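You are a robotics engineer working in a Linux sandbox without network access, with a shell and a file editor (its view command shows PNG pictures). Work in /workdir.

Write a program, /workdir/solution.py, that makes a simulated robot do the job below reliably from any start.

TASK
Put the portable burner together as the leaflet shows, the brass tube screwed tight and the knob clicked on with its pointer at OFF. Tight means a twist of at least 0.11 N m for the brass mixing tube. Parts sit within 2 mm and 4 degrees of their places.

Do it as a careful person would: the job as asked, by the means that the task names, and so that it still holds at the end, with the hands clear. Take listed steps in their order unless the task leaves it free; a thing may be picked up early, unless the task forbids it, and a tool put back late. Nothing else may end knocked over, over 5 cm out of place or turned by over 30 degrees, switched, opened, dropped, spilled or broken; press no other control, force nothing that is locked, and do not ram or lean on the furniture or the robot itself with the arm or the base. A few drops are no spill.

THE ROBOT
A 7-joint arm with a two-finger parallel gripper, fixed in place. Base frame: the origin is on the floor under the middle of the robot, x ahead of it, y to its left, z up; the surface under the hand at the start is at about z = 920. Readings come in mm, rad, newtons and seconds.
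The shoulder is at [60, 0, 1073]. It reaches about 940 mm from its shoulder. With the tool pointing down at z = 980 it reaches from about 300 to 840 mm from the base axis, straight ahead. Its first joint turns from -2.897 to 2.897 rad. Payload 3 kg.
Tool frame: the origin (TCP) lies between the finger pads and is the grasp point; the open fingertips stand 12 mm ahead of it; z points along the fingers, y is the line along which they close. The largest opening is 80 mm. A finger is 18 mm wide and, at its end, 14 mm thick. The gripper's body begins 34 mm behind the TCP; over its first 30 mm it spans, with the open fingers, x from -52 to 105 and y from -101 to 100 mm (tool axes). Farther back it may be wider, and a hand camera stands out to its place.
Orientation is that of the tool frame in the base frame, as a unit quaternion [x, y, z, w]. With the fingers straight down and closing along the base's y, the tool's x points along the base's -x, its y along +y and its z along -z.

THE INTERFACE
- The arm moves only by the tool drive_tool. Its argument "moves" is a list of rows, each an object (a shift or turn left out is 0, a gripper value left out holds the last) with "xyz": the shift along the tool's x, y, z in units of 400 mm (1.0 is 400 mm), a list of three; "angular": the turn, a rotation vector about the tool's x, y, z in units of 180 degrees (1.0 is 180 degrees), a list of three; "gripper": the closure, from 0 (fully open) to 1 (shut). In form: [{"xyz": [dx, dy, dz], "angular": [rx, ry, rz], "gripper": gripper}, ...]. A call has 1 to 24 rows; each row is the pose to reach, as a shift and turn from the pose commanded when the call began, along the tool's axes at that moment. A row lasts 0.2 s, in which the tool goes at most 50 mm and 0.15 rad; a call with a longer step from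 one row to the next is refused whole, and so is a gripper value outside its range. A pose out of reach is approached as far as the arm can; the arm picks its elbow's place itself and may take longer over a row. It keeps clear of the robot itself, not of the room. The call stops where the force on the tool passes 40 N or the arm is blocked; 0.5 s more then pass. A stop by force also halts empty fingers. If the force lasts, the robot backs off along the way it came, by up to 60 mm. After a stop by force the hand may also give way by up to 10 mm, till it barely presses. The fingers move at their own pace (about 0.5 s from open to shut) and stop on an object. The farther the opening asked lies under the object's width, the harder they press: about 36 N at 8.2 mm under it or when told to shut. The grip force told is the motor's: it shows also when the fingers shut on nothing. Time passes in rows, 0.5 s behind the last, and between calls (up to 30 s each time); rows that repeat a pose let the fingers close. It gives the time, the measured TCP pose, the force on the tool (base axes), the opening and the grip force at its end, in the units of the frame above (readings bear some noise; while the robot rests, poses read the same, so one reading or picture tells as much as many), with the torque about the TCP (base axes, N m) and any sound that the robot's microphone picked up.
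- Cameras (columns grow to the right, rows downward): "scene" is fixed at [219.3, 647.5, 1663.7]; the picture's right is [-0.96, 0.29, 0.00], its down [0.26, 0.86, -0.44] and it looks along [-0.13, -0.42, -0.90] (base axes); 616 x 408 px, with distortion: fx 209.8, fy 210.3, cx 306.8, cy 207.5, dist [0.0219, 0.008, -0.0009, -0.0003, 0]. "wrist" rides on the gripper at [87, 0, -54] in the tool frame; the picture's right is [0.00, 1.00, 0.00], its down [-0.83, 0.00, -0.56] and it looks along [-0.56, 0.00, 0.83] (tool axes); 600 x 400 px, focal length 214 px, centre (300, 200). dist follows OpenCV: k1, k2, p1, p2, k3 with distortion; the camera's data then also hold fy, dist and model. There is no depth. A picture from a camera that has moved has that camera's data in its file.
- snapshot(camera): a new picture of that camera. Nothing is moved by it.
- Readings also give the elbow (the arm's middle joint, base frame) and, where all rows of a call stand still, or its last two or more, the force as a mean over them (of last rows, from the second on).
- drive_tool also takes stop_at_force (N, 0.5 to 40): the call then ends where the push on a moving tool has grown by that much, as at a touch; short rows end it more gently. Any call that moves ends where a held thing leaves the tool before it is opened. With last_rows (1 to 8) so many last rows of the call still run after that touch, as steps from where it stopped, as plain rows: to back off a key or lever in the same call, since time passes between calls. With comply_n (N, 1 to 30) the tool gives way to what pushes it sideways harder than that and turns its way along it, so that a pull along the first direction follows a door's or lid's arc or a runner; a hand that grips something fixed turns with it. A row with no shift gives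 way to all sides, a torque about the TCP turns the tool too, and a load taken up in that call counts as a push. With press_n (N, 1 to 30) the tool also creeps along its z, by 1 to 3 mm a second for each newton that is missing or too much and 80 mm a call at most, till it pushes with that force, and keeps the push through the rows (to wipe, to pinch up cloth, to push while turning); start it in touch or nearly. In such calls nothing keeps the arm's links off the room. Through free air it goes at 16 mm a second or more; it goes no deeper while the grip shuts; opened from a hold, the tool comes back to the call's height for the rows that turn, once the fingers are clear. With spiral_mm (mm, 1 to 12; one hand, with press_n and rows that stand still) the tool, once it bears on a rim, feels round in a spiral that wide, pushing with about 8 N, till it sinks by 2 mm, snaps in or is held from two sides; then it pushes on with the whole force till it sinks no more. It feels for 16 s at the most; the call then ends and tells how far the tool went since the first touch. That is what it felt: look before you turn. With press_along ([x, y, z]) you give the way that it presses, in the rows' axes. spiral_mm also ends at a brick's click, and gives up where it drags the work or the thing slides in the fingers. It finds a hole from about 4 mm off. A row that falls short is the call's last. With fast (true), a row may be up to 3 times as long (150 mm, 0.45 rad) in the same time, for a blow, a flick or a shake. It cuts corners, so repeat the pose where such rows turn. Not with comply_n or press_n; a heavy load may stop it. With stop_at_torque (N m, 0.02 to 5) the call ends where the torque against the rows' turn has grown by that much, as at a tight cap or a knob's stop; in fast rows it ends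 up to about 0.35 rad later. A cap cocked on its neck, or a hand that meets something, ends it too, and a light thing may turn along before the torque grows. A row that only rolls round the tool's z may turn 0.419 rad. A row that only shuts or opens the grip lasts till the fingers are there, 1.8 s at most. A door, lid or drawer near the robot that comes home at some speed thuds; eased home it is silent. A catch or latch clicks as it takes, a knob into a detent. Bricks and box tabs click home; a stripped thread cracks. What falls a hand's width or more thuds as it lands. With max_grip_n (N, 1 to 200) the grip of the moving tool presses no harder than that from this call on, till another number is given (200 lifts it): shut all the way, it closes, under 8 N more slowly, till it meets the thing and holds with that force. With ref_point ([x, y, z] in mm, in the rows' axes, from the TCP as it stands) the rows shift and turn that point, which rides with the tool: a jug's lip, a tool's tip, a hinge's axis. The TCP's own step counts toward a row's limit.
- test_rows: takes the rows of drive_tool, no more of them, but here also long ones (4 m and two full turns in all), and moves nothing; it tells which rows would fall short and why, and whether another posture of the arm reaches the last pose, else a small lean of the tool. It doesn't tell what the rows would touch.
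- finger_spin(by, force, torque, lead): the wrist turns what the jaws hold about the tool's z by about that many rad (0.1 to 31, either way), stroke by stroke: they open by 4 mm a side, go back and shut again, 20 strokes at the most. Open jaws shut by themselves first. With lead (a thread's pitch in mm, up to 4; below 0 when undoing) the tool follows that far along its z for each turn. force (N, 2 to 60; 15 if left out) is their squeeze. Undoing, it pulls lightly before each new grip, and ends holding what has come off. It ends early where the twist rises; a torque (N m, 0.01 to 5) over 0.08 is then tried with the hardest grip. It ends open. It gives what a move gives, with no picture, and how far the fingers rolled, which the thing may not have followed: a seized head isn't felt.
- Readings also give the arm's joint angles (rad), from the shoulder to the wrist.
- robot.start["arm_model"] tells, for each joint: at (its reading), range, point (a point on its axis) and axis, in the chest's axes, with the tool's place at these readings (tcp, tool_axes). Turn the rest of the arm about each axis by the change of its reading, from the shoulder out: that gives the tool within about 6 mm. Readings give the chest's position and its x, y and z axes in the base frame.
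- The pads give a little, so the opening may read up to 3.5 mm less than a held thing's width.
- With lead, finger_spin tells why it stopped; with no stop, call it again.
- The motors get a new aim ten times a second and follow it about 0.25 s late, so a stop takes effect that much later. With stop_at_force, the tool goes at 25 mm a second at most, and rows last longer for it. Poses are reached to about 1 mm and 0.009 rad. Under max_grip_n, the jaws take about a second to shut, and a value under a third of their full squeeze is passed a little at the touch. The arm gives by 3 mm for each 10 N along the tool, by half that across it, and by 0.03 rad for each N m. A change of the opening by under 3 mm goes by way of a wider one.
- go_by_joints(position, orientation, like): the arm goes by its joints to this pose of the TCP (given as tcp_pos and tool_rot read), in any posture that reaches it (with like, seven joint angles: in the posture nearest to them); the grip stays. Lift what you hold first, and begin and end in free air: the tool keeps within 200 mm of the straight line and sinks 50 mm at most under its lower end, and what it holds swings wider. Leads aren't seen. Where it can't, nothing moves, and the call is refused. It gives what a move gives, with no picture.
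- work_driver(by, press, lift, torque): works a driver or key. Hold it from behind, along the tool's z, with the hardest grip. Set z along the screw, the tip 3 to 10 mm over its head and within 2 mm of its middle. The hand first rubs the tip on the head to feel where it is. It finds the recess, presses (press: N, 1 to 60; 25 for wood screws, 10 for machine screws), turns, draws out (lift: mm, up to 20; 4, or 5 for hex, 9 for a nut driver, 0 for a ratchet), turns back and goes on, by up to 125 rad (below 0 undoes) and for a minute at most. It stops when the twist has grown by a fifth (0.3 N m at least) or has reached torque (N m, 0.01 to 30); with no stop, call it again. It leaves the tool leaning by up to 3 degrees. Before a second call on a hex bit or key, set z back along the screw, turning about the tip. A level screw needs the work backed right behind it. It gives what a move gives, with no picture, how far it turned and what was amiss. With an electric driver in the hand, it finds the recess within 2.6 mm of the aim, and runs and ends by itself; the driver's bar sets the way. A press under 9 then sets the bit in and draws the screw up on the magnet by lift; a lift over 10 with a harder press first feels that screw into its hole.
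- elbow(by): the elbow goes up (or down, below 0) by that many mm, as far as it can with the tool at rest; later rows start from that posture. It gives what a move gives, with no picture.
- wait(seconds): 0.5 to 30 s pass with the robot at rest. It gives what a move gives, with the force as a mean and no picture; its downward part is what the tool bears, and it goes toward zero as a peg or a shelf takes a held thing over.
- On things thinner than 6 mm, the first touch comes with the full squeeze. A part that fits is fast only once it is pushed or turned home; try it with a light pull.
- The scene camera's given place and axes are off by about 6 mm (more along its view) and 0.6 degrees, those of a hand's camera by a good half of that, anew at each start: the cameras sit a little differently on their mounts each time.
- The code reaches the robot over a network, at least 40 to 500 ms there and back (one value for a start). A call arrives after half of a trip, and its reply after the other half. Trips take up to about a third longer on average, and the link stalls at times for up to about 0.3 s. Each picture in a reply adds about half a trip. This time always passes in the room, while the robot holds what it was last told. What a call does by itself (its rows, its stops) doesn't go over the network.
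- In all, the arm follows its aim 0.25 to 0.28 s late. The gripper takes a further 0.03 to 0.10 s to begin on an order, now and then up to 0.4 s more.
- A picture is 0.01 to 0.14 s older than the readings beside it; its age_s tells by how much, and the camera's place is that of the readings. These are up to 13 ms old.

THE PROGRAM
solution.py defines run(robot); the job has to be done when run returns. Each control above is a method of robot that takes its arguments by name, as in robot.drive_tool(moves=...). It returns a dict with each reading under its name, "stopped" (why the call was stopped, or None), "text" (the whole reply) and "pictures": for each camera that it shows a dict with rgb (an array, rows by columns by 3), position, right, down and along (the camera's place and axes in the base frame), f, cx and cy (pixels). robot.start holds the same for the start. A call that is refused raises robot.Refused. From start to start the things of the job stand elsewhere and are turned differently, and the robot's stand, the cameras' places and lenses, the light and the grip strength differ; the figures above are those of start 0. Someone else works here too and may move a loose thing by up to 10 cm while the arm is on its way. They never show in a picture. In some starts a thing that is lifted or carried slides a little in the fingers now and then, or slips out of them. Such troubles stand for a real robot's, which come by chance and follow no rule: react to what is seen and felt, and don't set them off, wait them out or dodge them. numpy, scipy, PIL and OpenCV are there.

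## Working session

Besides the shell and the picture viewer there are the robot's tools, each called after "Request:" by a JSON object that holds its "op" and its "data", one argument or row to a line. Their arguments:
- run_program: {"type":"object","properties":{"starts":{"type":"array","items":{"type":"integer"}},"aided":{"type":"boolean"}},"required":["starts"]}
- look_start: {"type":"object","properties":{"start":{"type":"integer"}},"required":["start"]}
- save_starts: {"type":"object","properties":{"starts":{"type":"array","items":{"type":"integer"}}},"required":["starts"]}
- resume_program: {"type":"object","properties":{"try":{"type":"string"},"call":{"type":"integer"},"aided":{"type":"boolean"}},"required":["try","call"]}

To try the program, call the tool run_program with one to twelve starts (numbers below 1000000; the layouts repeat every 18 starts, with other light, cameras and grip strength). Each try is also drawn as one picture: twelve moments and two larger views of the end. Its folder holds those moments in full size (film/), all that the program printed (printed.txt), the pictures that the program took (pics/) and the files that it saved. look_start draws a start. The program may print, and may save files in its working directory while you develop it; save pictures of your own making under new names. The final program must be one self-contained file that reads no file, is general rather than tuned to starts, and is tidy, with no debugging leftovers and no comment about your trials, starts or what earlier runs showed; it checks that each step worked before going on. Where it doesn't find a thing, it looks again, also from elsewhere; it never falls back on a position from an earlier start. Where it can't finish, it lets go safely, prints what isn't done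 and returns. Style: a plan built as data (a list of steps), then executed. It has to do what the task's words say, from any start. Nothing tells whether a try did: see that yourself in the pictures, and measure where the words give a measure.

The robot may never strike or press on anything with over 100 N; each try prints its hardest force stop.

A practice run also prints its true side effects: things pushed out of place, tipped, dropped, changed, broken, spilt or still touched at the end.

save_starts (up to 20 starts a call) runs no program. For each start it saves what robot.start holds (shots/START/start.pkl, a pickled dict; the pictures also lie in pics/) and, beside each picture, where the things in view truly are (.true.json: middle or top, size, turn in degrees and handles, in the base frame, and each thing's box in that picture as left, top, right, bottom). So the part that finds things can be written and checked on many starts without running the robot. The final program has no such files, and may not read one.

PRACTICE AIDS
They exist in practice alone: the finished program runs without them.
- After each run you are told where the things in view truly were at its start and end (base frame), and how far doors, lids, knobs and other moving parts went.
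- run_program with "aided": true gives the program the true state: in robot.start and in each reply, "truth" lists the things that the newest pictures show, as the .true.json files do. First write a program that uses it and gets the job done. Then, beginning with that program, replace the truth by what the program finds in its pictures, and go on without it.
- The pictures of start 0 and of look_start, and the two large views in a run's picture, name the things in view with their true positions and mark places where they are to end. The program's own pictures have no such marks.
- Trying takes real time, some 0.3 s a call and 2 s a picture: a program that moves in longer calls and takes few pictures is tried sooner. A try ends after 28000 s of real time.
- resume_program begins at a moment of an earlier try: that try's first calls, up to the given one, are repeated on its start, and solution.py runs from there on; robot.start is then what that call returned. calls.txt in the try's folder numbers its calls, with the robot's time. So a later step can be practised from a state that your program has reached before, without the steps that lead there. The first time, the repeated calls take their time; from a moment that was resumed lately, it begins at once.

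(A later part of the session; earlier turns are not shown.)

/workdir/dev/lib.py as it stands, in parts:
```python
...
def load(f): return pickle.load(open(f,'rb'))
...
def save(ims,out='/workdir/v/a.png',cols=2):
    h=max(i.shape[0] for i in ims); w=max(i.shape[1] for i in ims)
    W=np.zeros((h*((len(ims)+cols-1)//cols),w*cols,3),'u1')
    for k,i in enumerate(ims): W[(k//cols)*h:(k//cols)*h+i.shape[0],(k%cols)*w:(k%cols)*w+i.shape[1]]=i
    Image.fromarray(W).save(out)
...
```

View /workdir/runs/031_start101/film.png

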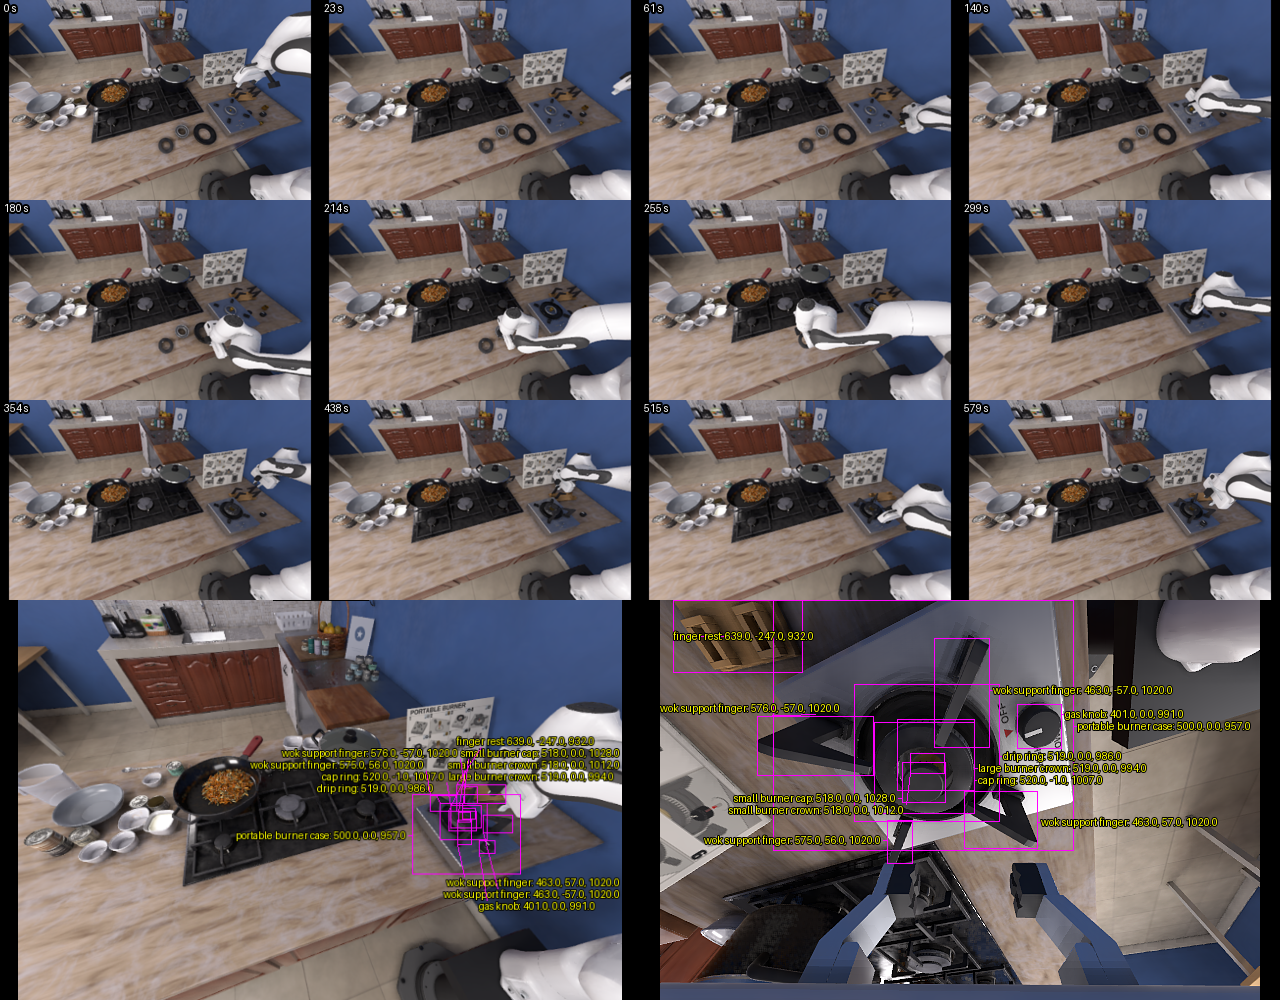

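```bash
cd /workdir; cp -r src src_031; cp solution.py dev/solution_031.py; ls runs/031_start101 runs/031_start101/film | head -40; tail -45 runs/031_start101/calls.txt | cut -c1-250
```

```text
runs/031_start101:
calls.txt
film
film.png
pics
printed.txt
solution.py

runs/031_start101/film:
00_0s.png
01_23s.png
02_61s.png
03_140s.png
04_180s.png
05_214s.png
06_255s.png
07_299s.png
08_354s.png
09_438s.png
10_515s.png
11_579s.png
227 501.3 s drive_tool
228 503.4 s drive_tool
229 504.6 s drive_tool
230 506.2 s drive_tool
231 508.3 s drive_tool
232 510.7 s drive_tool
233 513.4 s drive_tool
234 515.1 s drive_tool
235 515.4 s snapshot
236 517.8 s drive_tool
237 519.0 s drive_tool
238 520.1 s drive_tool
239 523.2 s drive_tool
240 526.0 s drive_tool
241 527.7 s drive_tool
242 529.8 s drive_tool
243 530.1 s snapshot
244 532.1 s drive_tool
245 534.0 s drive_tool
246 534.2 s snapshot
247 537.9 s drive_tool
248 538.1 s snapshot
249 544.1 s drive_tool
250 544.4 s snapshot
251 546.3 s drive_tool
252 546.5 s snapshot
253 548.4 s drive_tool
254 550.6 s drive_tool
255 552.2 s drive_tool
256 554.2 s drive_tool
257 555.7 s drive_tool
258 556.9 s drive_tool
259 557.1 s snapshot
260 559.6 s drive_tool
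261 562.6 s drive_tool
262 565.4 s drive_tool
263 566.9 s drive_tool
264 569.1 s drive_tool
265 569.3 s snapshot
266 571.1 s drive_tool
267 573.2 s drive_tool
268 573.4 s snapshot
269 577.1 s drive_tool
270 577.3 s snapshot
271 579.1 s drive_tool
```

```bash
cd /workdir; df -h . | tail -1; du -sh runs; cat dev/mk.sh; dev/mk.sh; tail -5 solution.py
```

```text
/dev/vda        252G  6.0G   76G   8% /
4.6G	runs
#!/bin/bash
cd /workdir; cat src/*.py dev/log.py "$@" > solution.py; python3 -m pyflakes solution.py 2>/dev/null; python3 -c "import ast;ast.parse(open('solution.py').read())"
Job.fit_part = _fit_part
_run = run
def run(robot):
    try: _run(_Robot(robot))
    except Exception: _log(_tb.format_exc()); print(_tb.format_exc()[-600:])
```

Request:
{"op": "run_program", "data": {
  "starts": [100,101,104,110,112,113,114,115,116,117,118,119],
  "aided": true
}}

```text
start 100: the program ran to its end; ended at 571 s after 273 calls; force stops 0; side effects: none; picture: runs/032_start100/film.png
truly, at the start (base frame, mm): portable burner case middle [435.0, 386.0, 957.0], turned -45.0 degrees; drip ring middle [199.0, 468.0, 928.0], turned -46.0 degrees; large burner crown middle [100.0, 627.0, 932.0], turned 157.0 degrees; cap ring middle [-8.0, 748.0, 927.0], turned 44.0 degrees; small burner crown middle [562.0, 86.0, 934.0], turned 90.0 degrees; small burner cap middle [688.0, 60.0, 927.0], turned 122.0 degrees; wok support finger middle [630.0, 302.0, 974.0], turned 106.0 degrees; wok support finger middle [682.0, 317.0, 974.0], turned 106.0 degrees; wok support finger middle [661.0, 196.0, 974.0], turned -74.0 degrees; wok support finger middle [712.0, 211.0, 974.0], turned -74.0 degrees; brass mixing tube middle [574.0, 173.0, 934.0], turned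 26.0 degrees; gas knob middle [619.0, 48.0, 931.0], turned 134.0 degrees
truly, at the end (base frame, mm): portable burner case middle [435.0, 386.0, 957.0], turned -45.0 degrees; drip ring middle [449.0, 400.0, 986.0], turned -60.0 degrees; large burner crown middle [448.0, 400.0, 994.0], turned 116.0 degrees; cap ring middle [449.0, 400.0, 1007.0], turned 0.0 degrees; small burner crown middle [450.0, 399.0, 1012.0], turned 161.0 degrees; small burner cap middle [449.0, 399.0, 1028.0], turned -128.0 degrees; wok support finger middle [529.0, 400.0, 1020.0], turned 0.0 degrees; wok support finger middle [448.0, 479.0, 1020.0], turned 90.0 degrees; wok support finger middle [370.0, 400.0, 1020.0], turned -180.0 degrees; wok support finger middle [450.0, 321.0, 1020.0], turned -90.0 degrees; gas knob middle [366.0, 316.0, 991.0], turned -45.0 degrees; finger rest middle [672.0, 257.0, 932.0], turned -74.0 degrees; portable burner leaflet middle [771.0, 467.0, 1053.0], turned -47.0 degrees
Trying again: stopped in row 6: the held thing left the tool.
The burner is put together.

start 101: the program ran to its end; ended at 664 s after 294 calls; force stops 0; side effects: none; picture: runs/032_start101/film.png
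truly, at the start (base frame, mm): portable burner case middle [501.0, 0.0, 957.0], turned -90.0 degrees; drip ring middle [431.0, 254.0, 928.0], turned -90.0 degrees; large burner crown middle [489.0, 402.0, 932.0], turned 4.0 degrees; cap ring middle [434.0, 540.0, 927.0], turned 141.0 degrees; small burner crown middle [484.0, -322.0, 934.0], turned 34.0 degrees; small burner cap middle [484.0, -173.0, 927.0], turned 5.0 degrees; wok support finger middle [624.0, -188.0, 974.0], turned 79.0 degrees; wok support finger middle [677.0, -198.0, 974.0], turned 79.0 degrees; wok support finger middle [603.0, -296.0, 974.0], turned -101.0 degrees; wok support finger middle [655.0, -307.0, 974.0], turned -101.0 degrees; brass mixing tube middle [384.0, -173.0, 934.0], turned -104.0 degrees; gas knob middle [441.0, -257.0, 931.0], turned -73.0 degrees
truly, at the end (base frame, mm): portable burner case middle [501.0, 0.0, 957.0], turned -90.0 degrees; drip ring middle [520.0, -1.0, 986.0], turned -110.0 degrees; large burner crown middle [519.0, 0.0, 994.0], turned -44.0 degrees; cap ring middle [520.0, 0.0, 1007.0], turned 83.0 degrees; small burner crown middle [519.0, 0.0, 1012.0], turned 69.0 degrees; small burner cap middle [519.0, -1.0, 1028.0], turned -30.0 degrees; wok support finger middle [575.0, 56.0, 1020.0], turned 45.0 degrees; wok support finger middle [575.0, -56.0, 1020.0], turned -45.0 degrees; wok support finger middle [463.0, 56.0, 1020.0], turned 135.0 degrees; wok support finger middle [463.0, -56.0, 1020.0], turned -135.0 degrees; gas knob middle [402.0, 0.0, 991.0], turned -90.0 degrees; finger rest middle [639.0, -247.0, 932.0], turned -101.0 degrees
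Trying again: stopped in row 12: the held thing left the tool.
Trying again: stopped in row 6: the held thing left the tool.
The burner is put together.

start 104: the program ran to its end; ended at 535 s after 247 calls; force stops 0; side effects: none; picture: runs/032_start104/film.png
truly, at the start (base frame, mm): portable burner case middle [451.0, 0.0, 957.0], turned -90.0 degrees; drip ring middle [365.0, 244.0, 928.0], turned -9.0 degrees; large burner crown middle [386.0, 429.0, 932.0], turned -105.0 degrees; cap ring middle [432.0, 593.0, 927.0], turned 5.0 degrees; small burner crown middle [337.0, -256.0, 934.0], turned 168.0 degrees; small burner cap middle [442.0, -173.0, 927.0], turned 110.0 degrees; wok support finger middle [538.0, -244.0, 974.0], turned 116.0 degrees; wok support finger middle [586.0, -220.0, 974.0], turned 116.0 degrees; wok support finger middle [587.0, -343.0, 974.0], turned -64.0 degrees; wok support finger middle [636.0, -319.0, 974.0], turned -64.0 degrees; brass mixing tube middle [366.0, -162.0, 934.0], turned -13.0 degrees; gas knob middle [407.0, -330.0, 931.0], turned -84.0 degrees
truly, at the end (base frame, mm): portable burner case middle [450.0, 1.0, 957.0], turned -90.0 degrees; drip ring middle [469.0, 1.0, 986.0], turned -74.0 degrees; large burner crown middle [470.0, 0.0, 994.0], turned -160.0 degrees; cap ring middle [469.0, 1.0, 1007.0], turned -49.0 degrees; small burner crown middle [469.0, 1.0, 1012.0], turned -148.0 degrees; small burner cap middle [468.0, 1.0, 1028.0], turned 41.0 degrees; wok support finger middle [413.0, -55.0, 1020.0], turned -135.0 degrees; wok support finger middle [413.0, 57.0, 1020.0], turned 135.0 degrees; wok support finger middle [525.0, -55.0, 1020.0], turned -45.0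 degrees; wok support finger middle [525.0, 57.0, 1020.0], turned 45.0 degrees; gas knob middle [351.0, 1.0, 991.0], turned -89.0 degrees; finger rest middle [587.0, -282.0, 932.0], turned -64.0 degrees
The burner is put together.

start 110: the program ran to its end; ended at 574 s after 246 calls; force stops 0; side effects: none; picture: runs/032_start110/film.png
truly, at the start (base frame, mm): portable burner case middle [505.0, 52.0, 957.0], turned -85.0 degrees; drip ring middle [437.0, 279.0, 928.0], turned -88.0 degrees; large burner crown middle [437.0, 434.0, 932.0], turned -76.0 degrees; cap ring middle [429.0, 580.0, 927.0], turned 100.0 degrees; small burner crown middle [745.0, -241.0, 934.0], turned -150.0 degrees; small burner cap middle [376.0, -228.0, 927.0], turned 143.0 degrees; wok support finger middle [556.0, -194.0, 974.0], turned 98.0 degrees; wok support finger middle [610.0, -187.0, 974.0], turned 98.0 degrees; wok support finger middle [572.0, -304.0, 974.0], turned -82.0 degrees; wok support finger middle [625.0, -297.0, 974.0], turned -82.0 degrees; brass mixing tube middle [440.0, -134.0, 934.0], turned -80.0 degrees; gas knob middle [491.0, -243.0, 931.0], turned 166.0 degrees
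truly, at the end (base frame, mm): portable burner case middle [504.0, 53.0, 957.0], turned -85.0 degrees; drip ring middle [523.0, 54.0, 986.0], turned -102.0 degrees; large burner crown middle [523.0, 54.0, 994.0], turned -116.0 degrees; cap ring middle [522.0, 55.0, 1007.0], turned 52.0 degrees; small burner crown middle [523.0, 54.0, 1012.0], turned -89.0 degrees; small burner cap middle [524.0, 55.0, 1028.0], turned -177.0 degrees; wok support finger middle [472.0, -6.0, 1020.0], turned -130.0 degrees; wok support finger middle [462.0, 106.0, 1020.0], turned 140.0 degrees; wok support finger middle [584.0, 4.0, 1020.0], turned -40.0 degrees; wok support finger middle [574.0, 115.0, 1020.0], turned 50.0 degrees; gas knob middle [405.0, 44.0, 991.0], turned -85.0 degrees; finger rest middle [591.0, -245.0, 932.0], turned -82.0 degrees
The burner is put together.

start 112: the program ran to its end; ended at 611 s after 283 calls; force stops 0; side effects: none; picture: runs/032_start112/film.png
truly, at the start (base frame, mm): portable burner case middle [446.0, 456.0, 957.0], turned -45.0 degrees; drip ring middle [295.0, 617.0, 928.0], turned -38.0 degrees; large burner crown middle [110.0, 667.0, 932.0], turned -37.0 degrees; cap ring middle [91.0, 833.0, 927.0], turned -143.0 degrees; small burner crown middle [650.0, 512.0, 934.0], turned -151.0 degrees; small burner cap middle [739.0, 149.0, 927.0], turned -156.0 degrees; wok support finger middle [623.0, 349.0, 974.0], turned 116.0 degrees; wok support finger middle [672.0, 373.0, 974.0], turned 116.0 degrees; wok support finger middle [673.0, 249.0, 974.0], turned -64.0 degrees; wok support finger middle [721.0, 273.0, 974.0], turned -64.0 degrees; brass mixing tube middle [524.0, 249.0, 934.0],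 turned -156.0 degrees; gas knob middle [676.0, 118.0, 931.0], turned 138.0 degrees
truly, at the end (base frame, mm): portable burner case middle [445.0, 455.0, 957.0], turned -45.0 degrees; drip ring middle [458.0, 469.0, 986.0], turned -45.0 degrees; large burner crown middle [459.0, 468.0, 994.0], turned -78.0 degrees; cap ring middle [459.0, 469.0, 1007.0], turned -179.0 degrees; small burner crown middle [458.0, 468.0, 1012.0], turned 84.0 degrees; small burner cap middle [459.0, 469.0, 1028.0], turned -36.0 degrees; wok support finger middle [538.0, 469.0, 1020.0], turned -1.0 degrees; wok support finger middle [459.0, 548.0, 1020.0], turned 90.0 degrees; wok support finger middle [380.0, 469.0, 1020.0], turned 180.0 degrees; wok support finger middle [459.0, 389.0, 1020.0], turned -90.0 degrees; gas knob middle [375.0, 385.0, 991.0], turned -46.0 degrees; finger rest middle [672.0, 311.0, 932.0], turned -64.0 degrees
The burner is put together.

start 113: the program ran to its end; ended at 619 s after 247 calls; force stops 0; side effects: none; picture: runs/032_start113/film.png
truly, at the start (base frame, mm): portable burner case middle [601.0, 0.0, 957.0], turned -90.0 degrees; drip ring middle [547.0, 224.0, 928.0], turned -98.0 degrees; large burner crown middle [560.0, 399.0, 932.0], turned -76.0 degrees; cap ring middle [619.0, 545.0, 927.0], turned 145.0 degrees; small burner crown middle [609.0, -344.0, 934.0], turned -76.0 degrees; small burner cap middle [595.0, -208.0, 927.0], turned -105.0 degrees; wok support finger middle [732.0, -211.0, 974.0], turned 83.0 degrees; wok support finger middle [785.0, -217.0, 974.0], turned 83.0 degrees; wok support finger middle [719.0, -321.0, 974.0], turned -97.0 degrees; wok support finger middle [773.0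, -327.0, 974.0], turned -97.0 degrees; brass mixing tube middle [483.0, -180.0, 934.0], turned -135.0 degrees; gas knob middle [662.0, -281.0, 931.0], turned 3.0 degrees
truly, at the end (base frame, mm): portable burner case middle [601.0, 0.0, 957.0], turned -90.0 degrees; drip ring middle [620.0, 0.0, 986.0], turned -107.0 degrees; large burner crown middle [620.0, 0.0, 994.0], turned -110.0 degrees; cap ring middle [620.0, 1.0, 1007.0], turned 96.0 degrees; small burner crown middle [621.0, 0.0, 1012.0], turned -46.0 degrees; small burner cap middle [621.0, 0.0, 1028.0], turned -125.0 degrees; wok support finger middle [564.0, 56.0, 1020.0], turned 135.0 degrees; wok support finger middle [676.0, -56.0, 1020.0], turned -45.0 degrees; wok support finger middle [564.0, -56.0, 1020.0], turned -135.0 degrees; wok support finger middle [676.0, 56.0, 1020.0], turned 45.0 degrees; gas knob middle [502.0, 0.0, 991.0], turned -90.0 degrees; finger rest middle [752.0, -269.0, 932.0], turned -97.0 degrees; portable burner leaflet middle [974.0, -180.0, 1053.0], turned -102.0 degrees
The burner is put together.

start 114: the program ran to its end; ended at 521 s after 250 calls; force stops 0; side effects: none; picture: runs/032_start114/film.png
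truly, at the start (base frame, mm): portable burner case middle [581.0, 44.0, 957.0], turned -92.0 degrees; drip ring middle [508.0, 276.0, 928.0], turned -87.0 degrees; large burner crown middle [545.0, 438.0, 932.0], turned 150.0 degrees; cap ring middle [565.0, 653.0, 927.0], turned -104.0 degrees; small burner crown middle [558.0, -363.0, 934.0], turned -11.0 degrees; small burner cap middle [763.0, -261.0, 927.0], turned 153.0 degrees; wok support finger middle [611.0, -156.0, 974.0], turned 87.0 degrees; wok support finger middle [664.0, -159.0, 974.0], turned 87.0 degrees; wok support finger middle [606.0, -267.0, 974.0], turned -93.0 degrees; wok support finger middle [660.0, -270.0, 974.0], turned -93.0 degrees; brass mixing tube middle [458.0, -123.0, 934.0], turned 131.0 degrees; gas knob middle [529.0, -261.0, 931.0], turned -24.0 degrees; finger rest middle [635.0, -213.0, 932.0], turned -93.0 degrees
truly, at the end (base frame, mm): portable burner case middle [581.0, 44.0, 957.0], turned -92.0 degrees; drip ring middle [600.0, 44.0, 986.0], turned -107.0 degrees; large burner crown middle [599.0, 44.0, 994.0], turned 113.0 degrees; cap ring middle [599.0, 43.0, 1007.0], turned -144.0 degrees; small burner crown middle [600.0, 43.0, 1012.0], turned 124.0 degrees; small burner cap middle [600.0, 43.0, 1028.0], turned 153.0 degrees; wok support finger middle [658.0, 97.0, 1020.0], turned 42.0 degrees; wok support finger middle [654.0, -15.0, 1020.0], turned -48.0 degrees; wok support finger middle [546.0, 102.0, 1020.0], turned 132.0 degrees; wok support finger middle [541.0, -10.0, 1020.0], turned -137.0 degrees; gas knob middle [482.0, 48.0, 991.0], turned -92.0 degrees; finger rest middle [635.0, -213.0, 932.0], turned -93.0 degrees
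The burner is put together.

start 115: the program ran to its end; ended at 511 s after 251 calls; force stops 0; side effects: none; picture: runs/032_start115/film.png
truly, at the start (base frame, mm): portable burner case middle [520.0, -3.0, 957.0], turned -88.0 degrees; drip ring middle [457.0, 234.0, 928.0], turned -14.0 degrees; large burner crown middle [400.0, 410.0, 932.0], turned -12.0 degrees; cap ring middle [478.0, 558.0, 927.0], turned -150.0 degrees; small burner crown middle [698.0, -82.0, 934.0], turned 155.0 degrees; small burner cap middle [704.0, -297.0, 927.0], turned -62.0 degrees; wok support finger middle [517.0, -203.0, 974.0], turned 102.0 degrees; wok support finger middle [570.0, -192.0, 974.0], turned 102.0 degrees; wok support finger middle [541.0, -312.0, 974.0], turned -78.0 degrees; wok support finger middle [593.0, -300.0, 974.0], turned -78.0 degrees; brass mixing tube middle [461.0, -187.0, 934.0], turned -100.0 degrees; gas knob middle [448.0, -277.0, 931.0], turned 123.0 degrees
truly, at the end (base frame, mm): portable burner case middle [519.0, -3.0, 957.0], turned -88.0 degrees; drip ring middle [539.0, -2.0, 986.0], turned -59.0 degrees; large burner crown middle [538.0, -2.0, 994.0], turned -63.0 degrees; cap ring middle [538.0, -2.0, 1007.0], turned 154.0 degrees; small burner crown middle [538.0, -3.0, 1012.0], turned 179.0 degrees; small burner cap middle [539.0, -3.0, 1028.0], turned 8.0 degrees; wok support finger middle [593.0, 56.0, 1020.0], turned 47.0 degrees; wok support finger middle [597.0, -57.0, 1020.0], turned -43.0 degrees; wok support finger middle [481.0, 52.0, 1020.0], turned 137.0 degrees; wok support finger middle [484.0, -60.0, 1020.0], turned -133.0 degrees; gas knob middle [420.0, -6.0, 991.0], turned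 -88.0 degrees; finger rest middle [555.0, -252.0, 932.0], turned -78.0 degrees; portable burner leaflet middle [854.0, -201.0, 1053.0], turned -89.0 degrees
The burner is put together.

start 116: the program ran to its end; ended at 560 s after 281 calls; force stops 0; side effects: none; picture: runs/032_start116/film.png
truly, at the start (base frame, mm): portable burner case middle [574.0, 56.0, 957.0], turned -94.0 degrees; drip ring middle [495.0, 278.0, 928.0], turned -90.0 degrees; large burner crown middle [551.0, 438.0, 932.0], turned 10.0 degrees; cap ring middle [465.0, 570.0, 927.0], turned 92.0 degrees; small burner crown middle [692.0, -121.0, 934.0], turned 99.0 degrees; small burner cap middle [472.0, -338.0, 927.0], turned 88.0 degrees; wok support finger middle [575.0, -169.0, 974.0], turned 92.0 degrees; wok support finger middle [629.0, -167.0, 974.0], turned 92.0 degrees; wok support finger middle [579.0, -280.0, 974.0], turned -88.0 degrees; wok support finger middle [633.0, -278.0, 974.0], turned -88.0 degrees; brass mixing tube middle [514.0, -168.0, 934.0], turned -115.0 degrees; gas knob middle [425.0, -242.0, 931.0], turned -79.0 degrees; finger rest middle [604.0, -224.0, 932.0], turned -88.0 degrees
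truly, at the end (base frame, mm): portable burner case middle [574.0, 56.0, 957.0], turned -94.0 degrees; drip ring middle [593.0, 54.0, 986.0], turned -110.0 degrees; large burner crown middle [593.0, 55.0, 994.0], turned -26.0 degrees; cap ring middle [593.0, 55.0, 1007.0], turned 42.0 degrees; small burner crown middle [592.0, 54.0, 1012.0], turned 161.0 degrees; small burner cap middle [592.0, 54.0, 1028.0], turned 128.0 degrees; wok support finger middle [653.0, 107.0, 1020.0], turned 41.0 degrees; wok support finger middle [645.0, -6.0, 1020.0], turned -49.0 degrees; wok support finger middle [540.0, 114.0, 1020.0], turned 131.0 degrees; wok support finger middle [533.0, 2.0, 1020.0], turned -139.0 degrees; gas knob middle [475.0, 62.0, 991.0], turned -94.0 degrees; finger rest middle [604.0, -224.0, 932.0], turned -88.0 degrees; portable burner leaflet middle [905.0, -147.0, 1053.0], turned -99.0 degrees
Trying again: it is not where it was.
The burner is put together.

start 117: the program ran to its end; ended at 607 s after 258 calls; force stops 0; side effects: none; picture: runs/032_start117/film.png
truly, at the start (base frame, mm): portable burner case middle [585.0, 1.0, 957.0], turned -93.0 degrees; drip ring middle [536.0, 263.0, 928.0], turned -87.0 degrees; large burner crown middle [564.0, 418.0, 932.0], turned -98.0 degrees; cap ring middle [527.0, 623.0, 927.0], turned -16.0 degrees; small burner crown middle [480.0, -229.0, 934.0], turned 70.0 degrees; small burner cap middle [768.0, -288.0, 927.0], turned -9.0 degrees; wok support finger middle [653.0, -200.0, 974.0], turned 90.0 degrees; wok support finger middle [707.0, -200.0, 974.0], turned 90.0 degrees; wok support finger middle [653.0, -310.0, 974.0], turned -90.0 degrees; wok support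 finger middle [707.0, -310.0, 974.0], turned -90.0 degrees; brass mixing tube middle [530.0, -177.0, 934.0], turned 157.0 degrees; gas knob middle [597.0, -243.0, 931.0], turned -69.0 degrees
truly, at the end (base frame, mm): portable burner case middle [584.0, 1.0, 957.0], turned -93.0 degrees; drip ring middle [604.0, 0.0, 986.0], turned -113.0 degrees; large burner crown middle [603.0, 0.0, 994.0], turned -138.0 degrees; cap ring middle [604.0, -1.0, 1007.0], turned -75.0 degrees; small burner crown middle [603.0, 0.0, 1012.0], turned 85.0 degrees; small burner cap middle [603.0, 0.0, 1028.0], turned 56.0 degrees; wok support finger middle [662.0, 53.0, 1020.0], turned 42.0 degrees; wok support finger middle [656.0, -59.0, 1020.0], turned -48.0 degrees; wok support finger middle [550.0, 59.0, 1020.0], turned 132.0 degrees; wok support finger middle [544.0, -53.0, 1020.0], turned -138.0 degrees; gas knob middle [485.0, 6.0, 991.0], turned -92.0 degrees; finger rest middle [680.0, -255.0, 932.0], turned -90.0 degrees; portable burner leaflet middle [930.0, -214.0, 1053.0], turned -88.0 degrees
Trying again: stopped in row 6: the held thing left the tool.
Trying again: stopped in row 11: the held thing left the tool.
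The burner is put together.

start 118: the program ran to its end; ended at 551 s after 263 calls; force stops 0; side effects: none; picture: runs/032_start118/film.png
truly, at the start (base frame, mm): portable burner case middle [436.0, 386.0, 957.0], turned -45.0 degrees; drip ring middle [199.0, 468.0, 928.0], turned -46.0 degrees; large burner crown middle [100.0, 627.0, 932.0], turned 157.0 degrees; cap ring middle [-8.0, 748.0, 927.0], turned 44.0 degrees; small burner crown middle [562.0, 86.0, 934.0], turned 90.0 degrees; small burner cap middle [688.0, 60.0, 927.0], turned 122.0 degrees; wok support finger middle [630.0, 302.0, 974.0], turned 106.0 degrees; wok support finger middle [682.0, 317.0, 974.0], turned 106.0 degrees; wok support finger middle [661.0, 195.0, 974.0], turned -74.0 degrees; wok support finger middle [713.0, 210.0, 974.0], turned -74.0 degrees; brass mixing tube middle [574.0, 172.0, 934.0], turned 26.0 degrees; gas knob middle [619.0, 48.0, 931.0], turned 134.0 degrees
truly, at the end (base frame, mm): portable burner case middle [436.0, 386.0, 957.0], turned -45.0 degrees; drip ring middle [449.0, 400.0, 986.0], turned -61.0 degrees; large burner crown middle [449.0, 399.0, 994.0], turned 115.0 degrees; cap ring middle [449.0, 400.0, 1007.0], turned -1.0 degrees; small burner crown middle [449.0, 399.0, 1012.0], turned 160.0 degrees; small burner cap middle [449.0, 399.0, 1028.0], turned -128.0 degrees; wok support finger middle [528.0, 400.0, 1020.0], turned 0.0 degrees; wok support finger middle [448.0, 479.0, 1020.0], turned 90.0 degrees; wok support finger middle [370.0, 399.0, 1020.0], turned -180.0 degrees; wok support finger middle [450.0, 320.0, 1020.0], turned -90.0 degrees; gas knob middle [366.0, 316.0, 991.0], turned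 -45.0 degrees; finger rest middle [671.0, 256.0, 932.0], turned -74.0 degrees; portable burner leaflet middle [771.0, 467.0, 1053.0], turned -47.0 degrees
The burner is put together.

start 119: the program ran to its end; ended at 635 s after 260 calls; force stops 0; side effects: none; picture: runs/032_start119/film.png
truly, at the start (base frame, mm): portable burner case middle [501.0, 0.0, 957.0], turned -90.0 degrees; drip ring middle [431.0, 254.0, 928.0], turned -90.0 degrees; large burner crown middle [489.0, 402.0, 932.0], turned 4.0 degrees; cap ring middle [434.0, 540.0, 927.0], turned 141.0 degrees; small burner crown middle [484.0, -322.0, 934.0], turned 34.0 degrees; small burner cap middle [484.0, -173.0, 927.0], turned 5.0 degrees; wok support finger middle [624.0, -187.0, 974.0], turned 79.0 degrees; wok support finger middle [677.0, -198.0, 974.0], turned 79.0 degrees; wok support finger middle [603.0, -296.0, 974.0], turned -101.0 degrees; wok support finger middle [656.0, -307.0, 974.0], turned -101.0 degrees; brass mixing tube middle [384.0, -173.0, 934.0], turned -104.0 degrees; gas knob middle [441.0, -257.0, 931.0], turned -73.0 degrees
truly, at the end (base frame, mm): portable burner case middle [501.0, 0.0, 957.0], turned -90.0 degrees; drip ring middle [520.0, 0.0, 986.0], turned -140.0 degrees; large burner crown middle [519.0, 0.0, 994.0], turned -35.0 degrees; cap ring middle [519.0, 0.0, 1007.0], turned 80.0 degrees; small burner crown middle [519.0, 0.0, 1012.0], turned 74.0 degrees; small burner cap middle [519.0, 1.0, 1028.0], turned -25.0 degrees; wok support finger middle [576.0, 56.0, 1020.0], turned 45.0 degrees; wok support finger middle [576.0, -56.0, 1020.0], turned -45.0 degrees; wok support finger middle [464.0, 56.0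, 1020.0], turned 135.0 degrees; wok support finger middle [464.0, -56.0, 1020.0], turned -135.0 degrees; gas knob middle [402.0, 0.0, 991.0], turned -90.0 degrees; finger rest middle [640.0, -247.0, 932.0], turned -101.0 degrees
The burner is put together.
```

```bash
cd /workdir; ls runs/031_start110/pics | head -5; ls runs/031_start110/pics | wc -l; grep -c snapshot runs/031_start110/calls.txt; cat runs/031_start110/pics/$(ls runs/031_start110/pics | sed -n 5p) | head -c 600; echo; python - <<'EOF'
import glob, json, numpy as np
for run in ('031_start110','031_start100'):
    print(run)
    for f in sorted(glob.glob(f'/workdir/runs/{run}/pics/*wrist.json')):
        d = json.load(open(f))
        print(f.split('/')[-1][:3], np.round(d['position']).astype(int).tolist(), end='; ')
    print()
EOF
```

```text
000_scene.json
000_scene.png
000_wrist.json
000_wrist.png
001_wrist.json
132
64
{"position": [294.2, 373.9, 1309.2], "right": [0.0006, 1.0, 0.0014], "down": [0.8263, -0.0013, 0.5633], "along": [0.5633, 0.0009, -0.8263], "f": 214.2, "cx": 300.0, "cy": 200.0, "age_s": 0.031}
031_start110
000 [294, 374, 1309]; 001 [294, 374, 1309]; 004 [327, 41, 1282]; 006 [470, 124, 1144]; 009 [479, -19, 1144]; 011 [608, 40, 1145]; 014 [346, -172, 1283]; 016 [516, -1, 1254]; 019 [297, 437, 1282]; 022 [409, -67, 1179]; 024 [408, -64, 1054]; 036 [472, 2, 1115]; 050 [554, -28, 1100]; 052 [349, 207, 1162]; 055 [350, 205, 1034]; 066 [422, 10, 1091]; 072 [424, 7, 1050]; 075 [424, 8, 1091]; 079 [467, 346, 1162]; 081 [467, 346, 1041]; 092 [491, -32, 1102]; 098 [490, -32, 1064]; 100 [490, -32, 1063]; 104 [490, -32, 1100]; 106 [405, 491, 1165]; 108 [406, 489, 1033]; 116 [436, 14, 1112]; 121 [438, 14, 1073]; 124 [439, 14, 1113]; 126 [659, -225, 1163]; 128 [663, -226, 1046]; 136 [602, -163, 1204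]; 139 [620, -119, 1065]; 144 [660, -210, 1065]; 148 [693, -50, 1064]; 152 [663, -198, 1165]; 154 [662, -198, 1045]; 162 [462, -6, 1123]; 168 [462, -6, 1122]; 170 [291, -234, 1164]; 172 [289, -234, 1032]; 180 [462, -6, 1131]; 187 [462, -5, 1131]; 189 [542, -87, 1164]; 191 [542, -86, 1096]; 199 [404, -88, 1143]; 209 [397, 43, 1204]; 212 [620, -251, 1163]; 214 [621, -251, 1096]; 224 [512, 64, 1142]; 235 [398, 40, 1204]; 237 [562, -238, 1162]; 239 [563, -236, 1096]; 248 [533, 46, 1144]; 257 [397, 41, 1204]; 259 [616, -229, 1163]; 261 [617, -229, 1096]; 271 [532, 67, 1142]; 281 [397, 41, 1203]; 283 [513, -153, 1157]; 286 [511, -152, 1030]; 296 [314, 36, 1089]; 302 [313, 40, 1084]; 306 [398, 43, 1205]; 308 [465, -32, 1204]; 
031_start100
000 [-32, 535, 1334]; 001 [-32, 535, 1334]; 004 [315, 260, 1283]; 006 [365, 418, 1144]; 009 [466, 317, 1144]; 011 [526, 445, 1145]; 014 [459, 111, 1283]; 016 [481, 353, 1254]; 019 [28, 544, 1283]; 022 [512, 110, 1163]; 024 [514, 111, 1040]; 035 [445, 313, 1100]; 050 [524, 355, 1100]; 052 [180, 358, 1164]; 055 [179, 356, 1032]; 066 [401, 297, 1090]; 070 [406, 304, 1071]; 073 [405, 303, 1061]; 076 [405, 304, 1062]; 079 [405, 302, 1062]; 082 [406, 302, 1102]; 086 [127, 539, 1164]; 088 [126, 536, 1040]; 099 [413, 313, 1102]; 104 [412, 312, 1061]; 107 [413, 314, 1101]; 110 [28, 661, 1163]; 113 [28, 661, 1033]; 123 [341, 322, 1204]; 125 [266, 402, 1205]; 127 [178, 495, 1203]; 129 [77, 582, 1206]; 132 [442, 312, 1202]; 134 [368, 416, 1205]; 136 [269, 529, 1201]; 138 [159, 638, 1204]; 142 [319, 418, 1204]; 144 [225, 492, 1203]; 146 [109, 564, 1204]; 148 [-4, 646, 1204]; 151 [445, 397, 1176]; 153 [442, 396, 1130]; 158 [340, 348, 1204]; 160 [438, 343, 1204]; 163 [314, 445, 1204]; 166 [436, 392, 1178]; 168 [440, 394, 1127]; 173 [340, 351, 1204]; 175 [439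, 342, 1203]; 178 [313, 446, 1203]; 182 [454, 405, 1179]; 184 [454, 406, 1128]; 192 [412, 303, 1098]; 196 [416, 304, 1060]; 200 [414, 303, 1060]; 203 [416, 303, 1060]; 206 [416, 303, 1098]; 208 [477, 61, 1166]; 210 [480, 65, 1043]; 220 [445, 316, 1126]; 228 [443, 312, 1119]; 231 [609, 99, 1167]; 233 [610, 96, 1030]; 242 [442, 316, 1131]; 248 [444, 315, 1132]; 250 [689, 94, 1167]; 252 [691, 93, 1094]; 261 [452, 213, 1143]; 270 [361, 310, 1204]; 272 [742, 107, 1162]; 274 [743, 109, 1095]; 283 [264, 400, 1143]; 294 [363, 309, 1203]; 296 [648, 238, 1164]; 298 [648, 240, 1097]; 308 [463, 400, 1142]; 314 [362, 309, 1205]; 316 [702, 250, 1155]; 318 [702, 248, 1088]; 329 [448, 409, 1136]; 337 [361, 310, 1203]; 339 [568, -6, 1177]; 341 [557, 231, 1202]; 343 [565, -4, 1178]; 345 [570, -2, 1056]; 357 [421, 371, 1113]; 365 [421, 368, 1107]; 370 [362, 309, 1205]; 372 [458, 294, 1203]; 
```

```bash
cd /workdir; python - <<'EOF'
from PIL import Image
def sheet(run, ns, out):
    ims=[Image.open(f'runs/{run}/pics/{n:03d}_wrist.png') for n in ns]
    W=Image.new('RGB',(1200,400*((len(ims)+1)//2)))
    for i,im in enumerate(ims): W.paste(im,(600*(i%2),400*(i//2)))
    W.save(out)
sheet('031_start110',[128,136,139,154],'v/a.png')
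sheet('031_start100',[132,153,168,184],'v/b.png')
EOF
sed -n 112,125p runs/031_start110/calls.txt
```

```text
112 306.1 s drive_tool
113 308.3 s drive_tool
114 308.6 s snapshot
115 311.5 s drive_tool
116 313.1 s drive_tool
117 313.5 s snapshot
118 315.7 s drive_tool
119 318.9 s drive_tool
120 320.6 s drive_tool
121 320.8 s snapshot
122 323.1 s drive_tool
123 327.9 s drive_tool
124 329.4 s drive_tool
125 329.7 s snapshot
```

View /workdir/v/a.png

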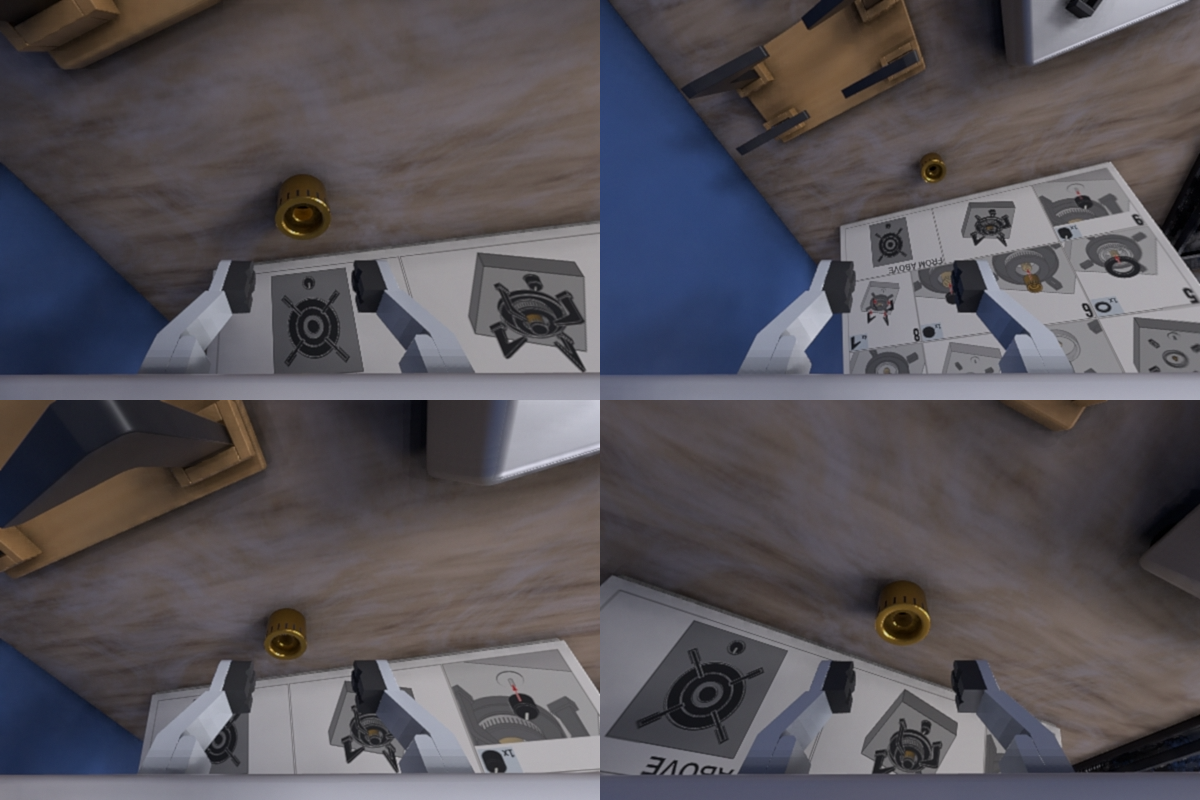

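View /workdir/v/b.png

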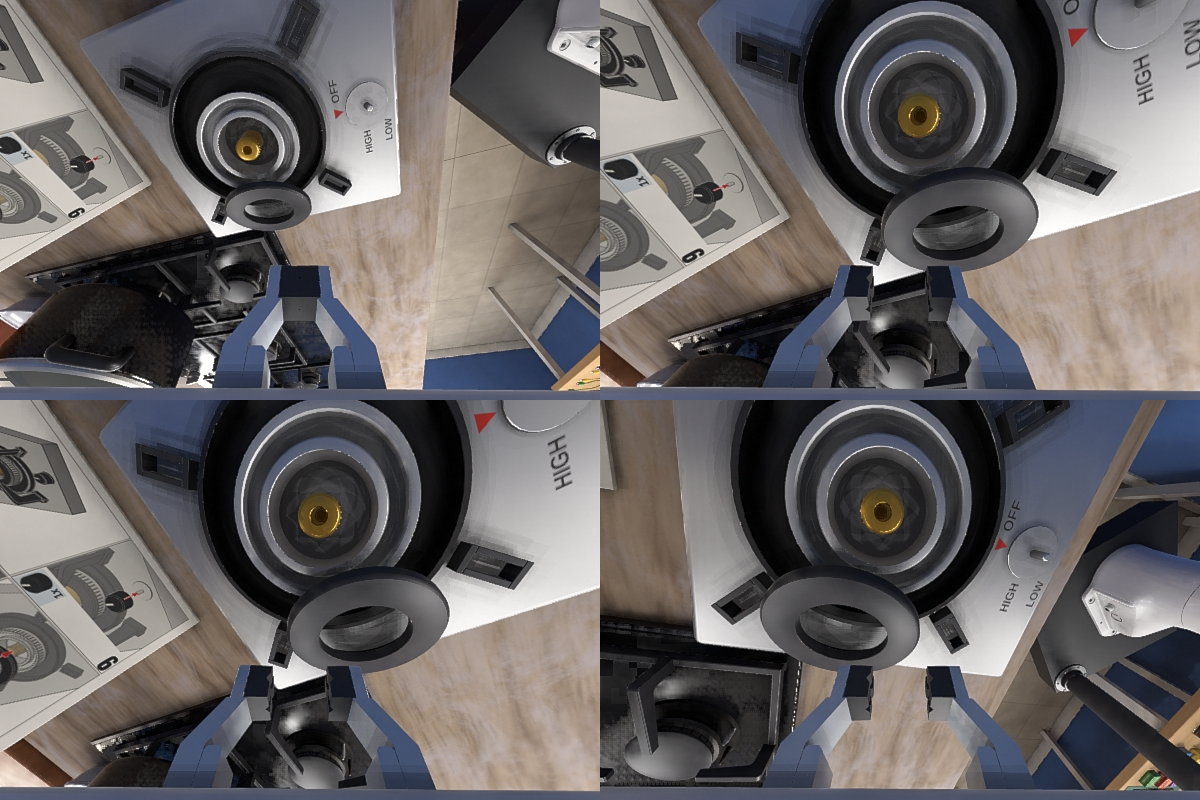

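```bash
cd /workdir; grep -l "left the tool\|slipped" runs/0*/printed.txt | sed 's/.*start\([0-9]*\).*/\1/' | sort -n | uniq -c | awk '{printf "%s(%s) ", $2, $1}'; echo; ls runs | sed 's/.*start//' | sort -n | uniq | wc -l
```

```text
0(2) 3(2) 4(2) 6(1) 7(1) 8(6) 9(1) 21(1) 41(5) 50(3) 51(2) 59(2) 62(2) 63(2) 64(1) 74(1) 77(1) 80(1) 84(1) 86(1) 100(2) 101(1) 104(1) 108(1) 117(1) 
92
```

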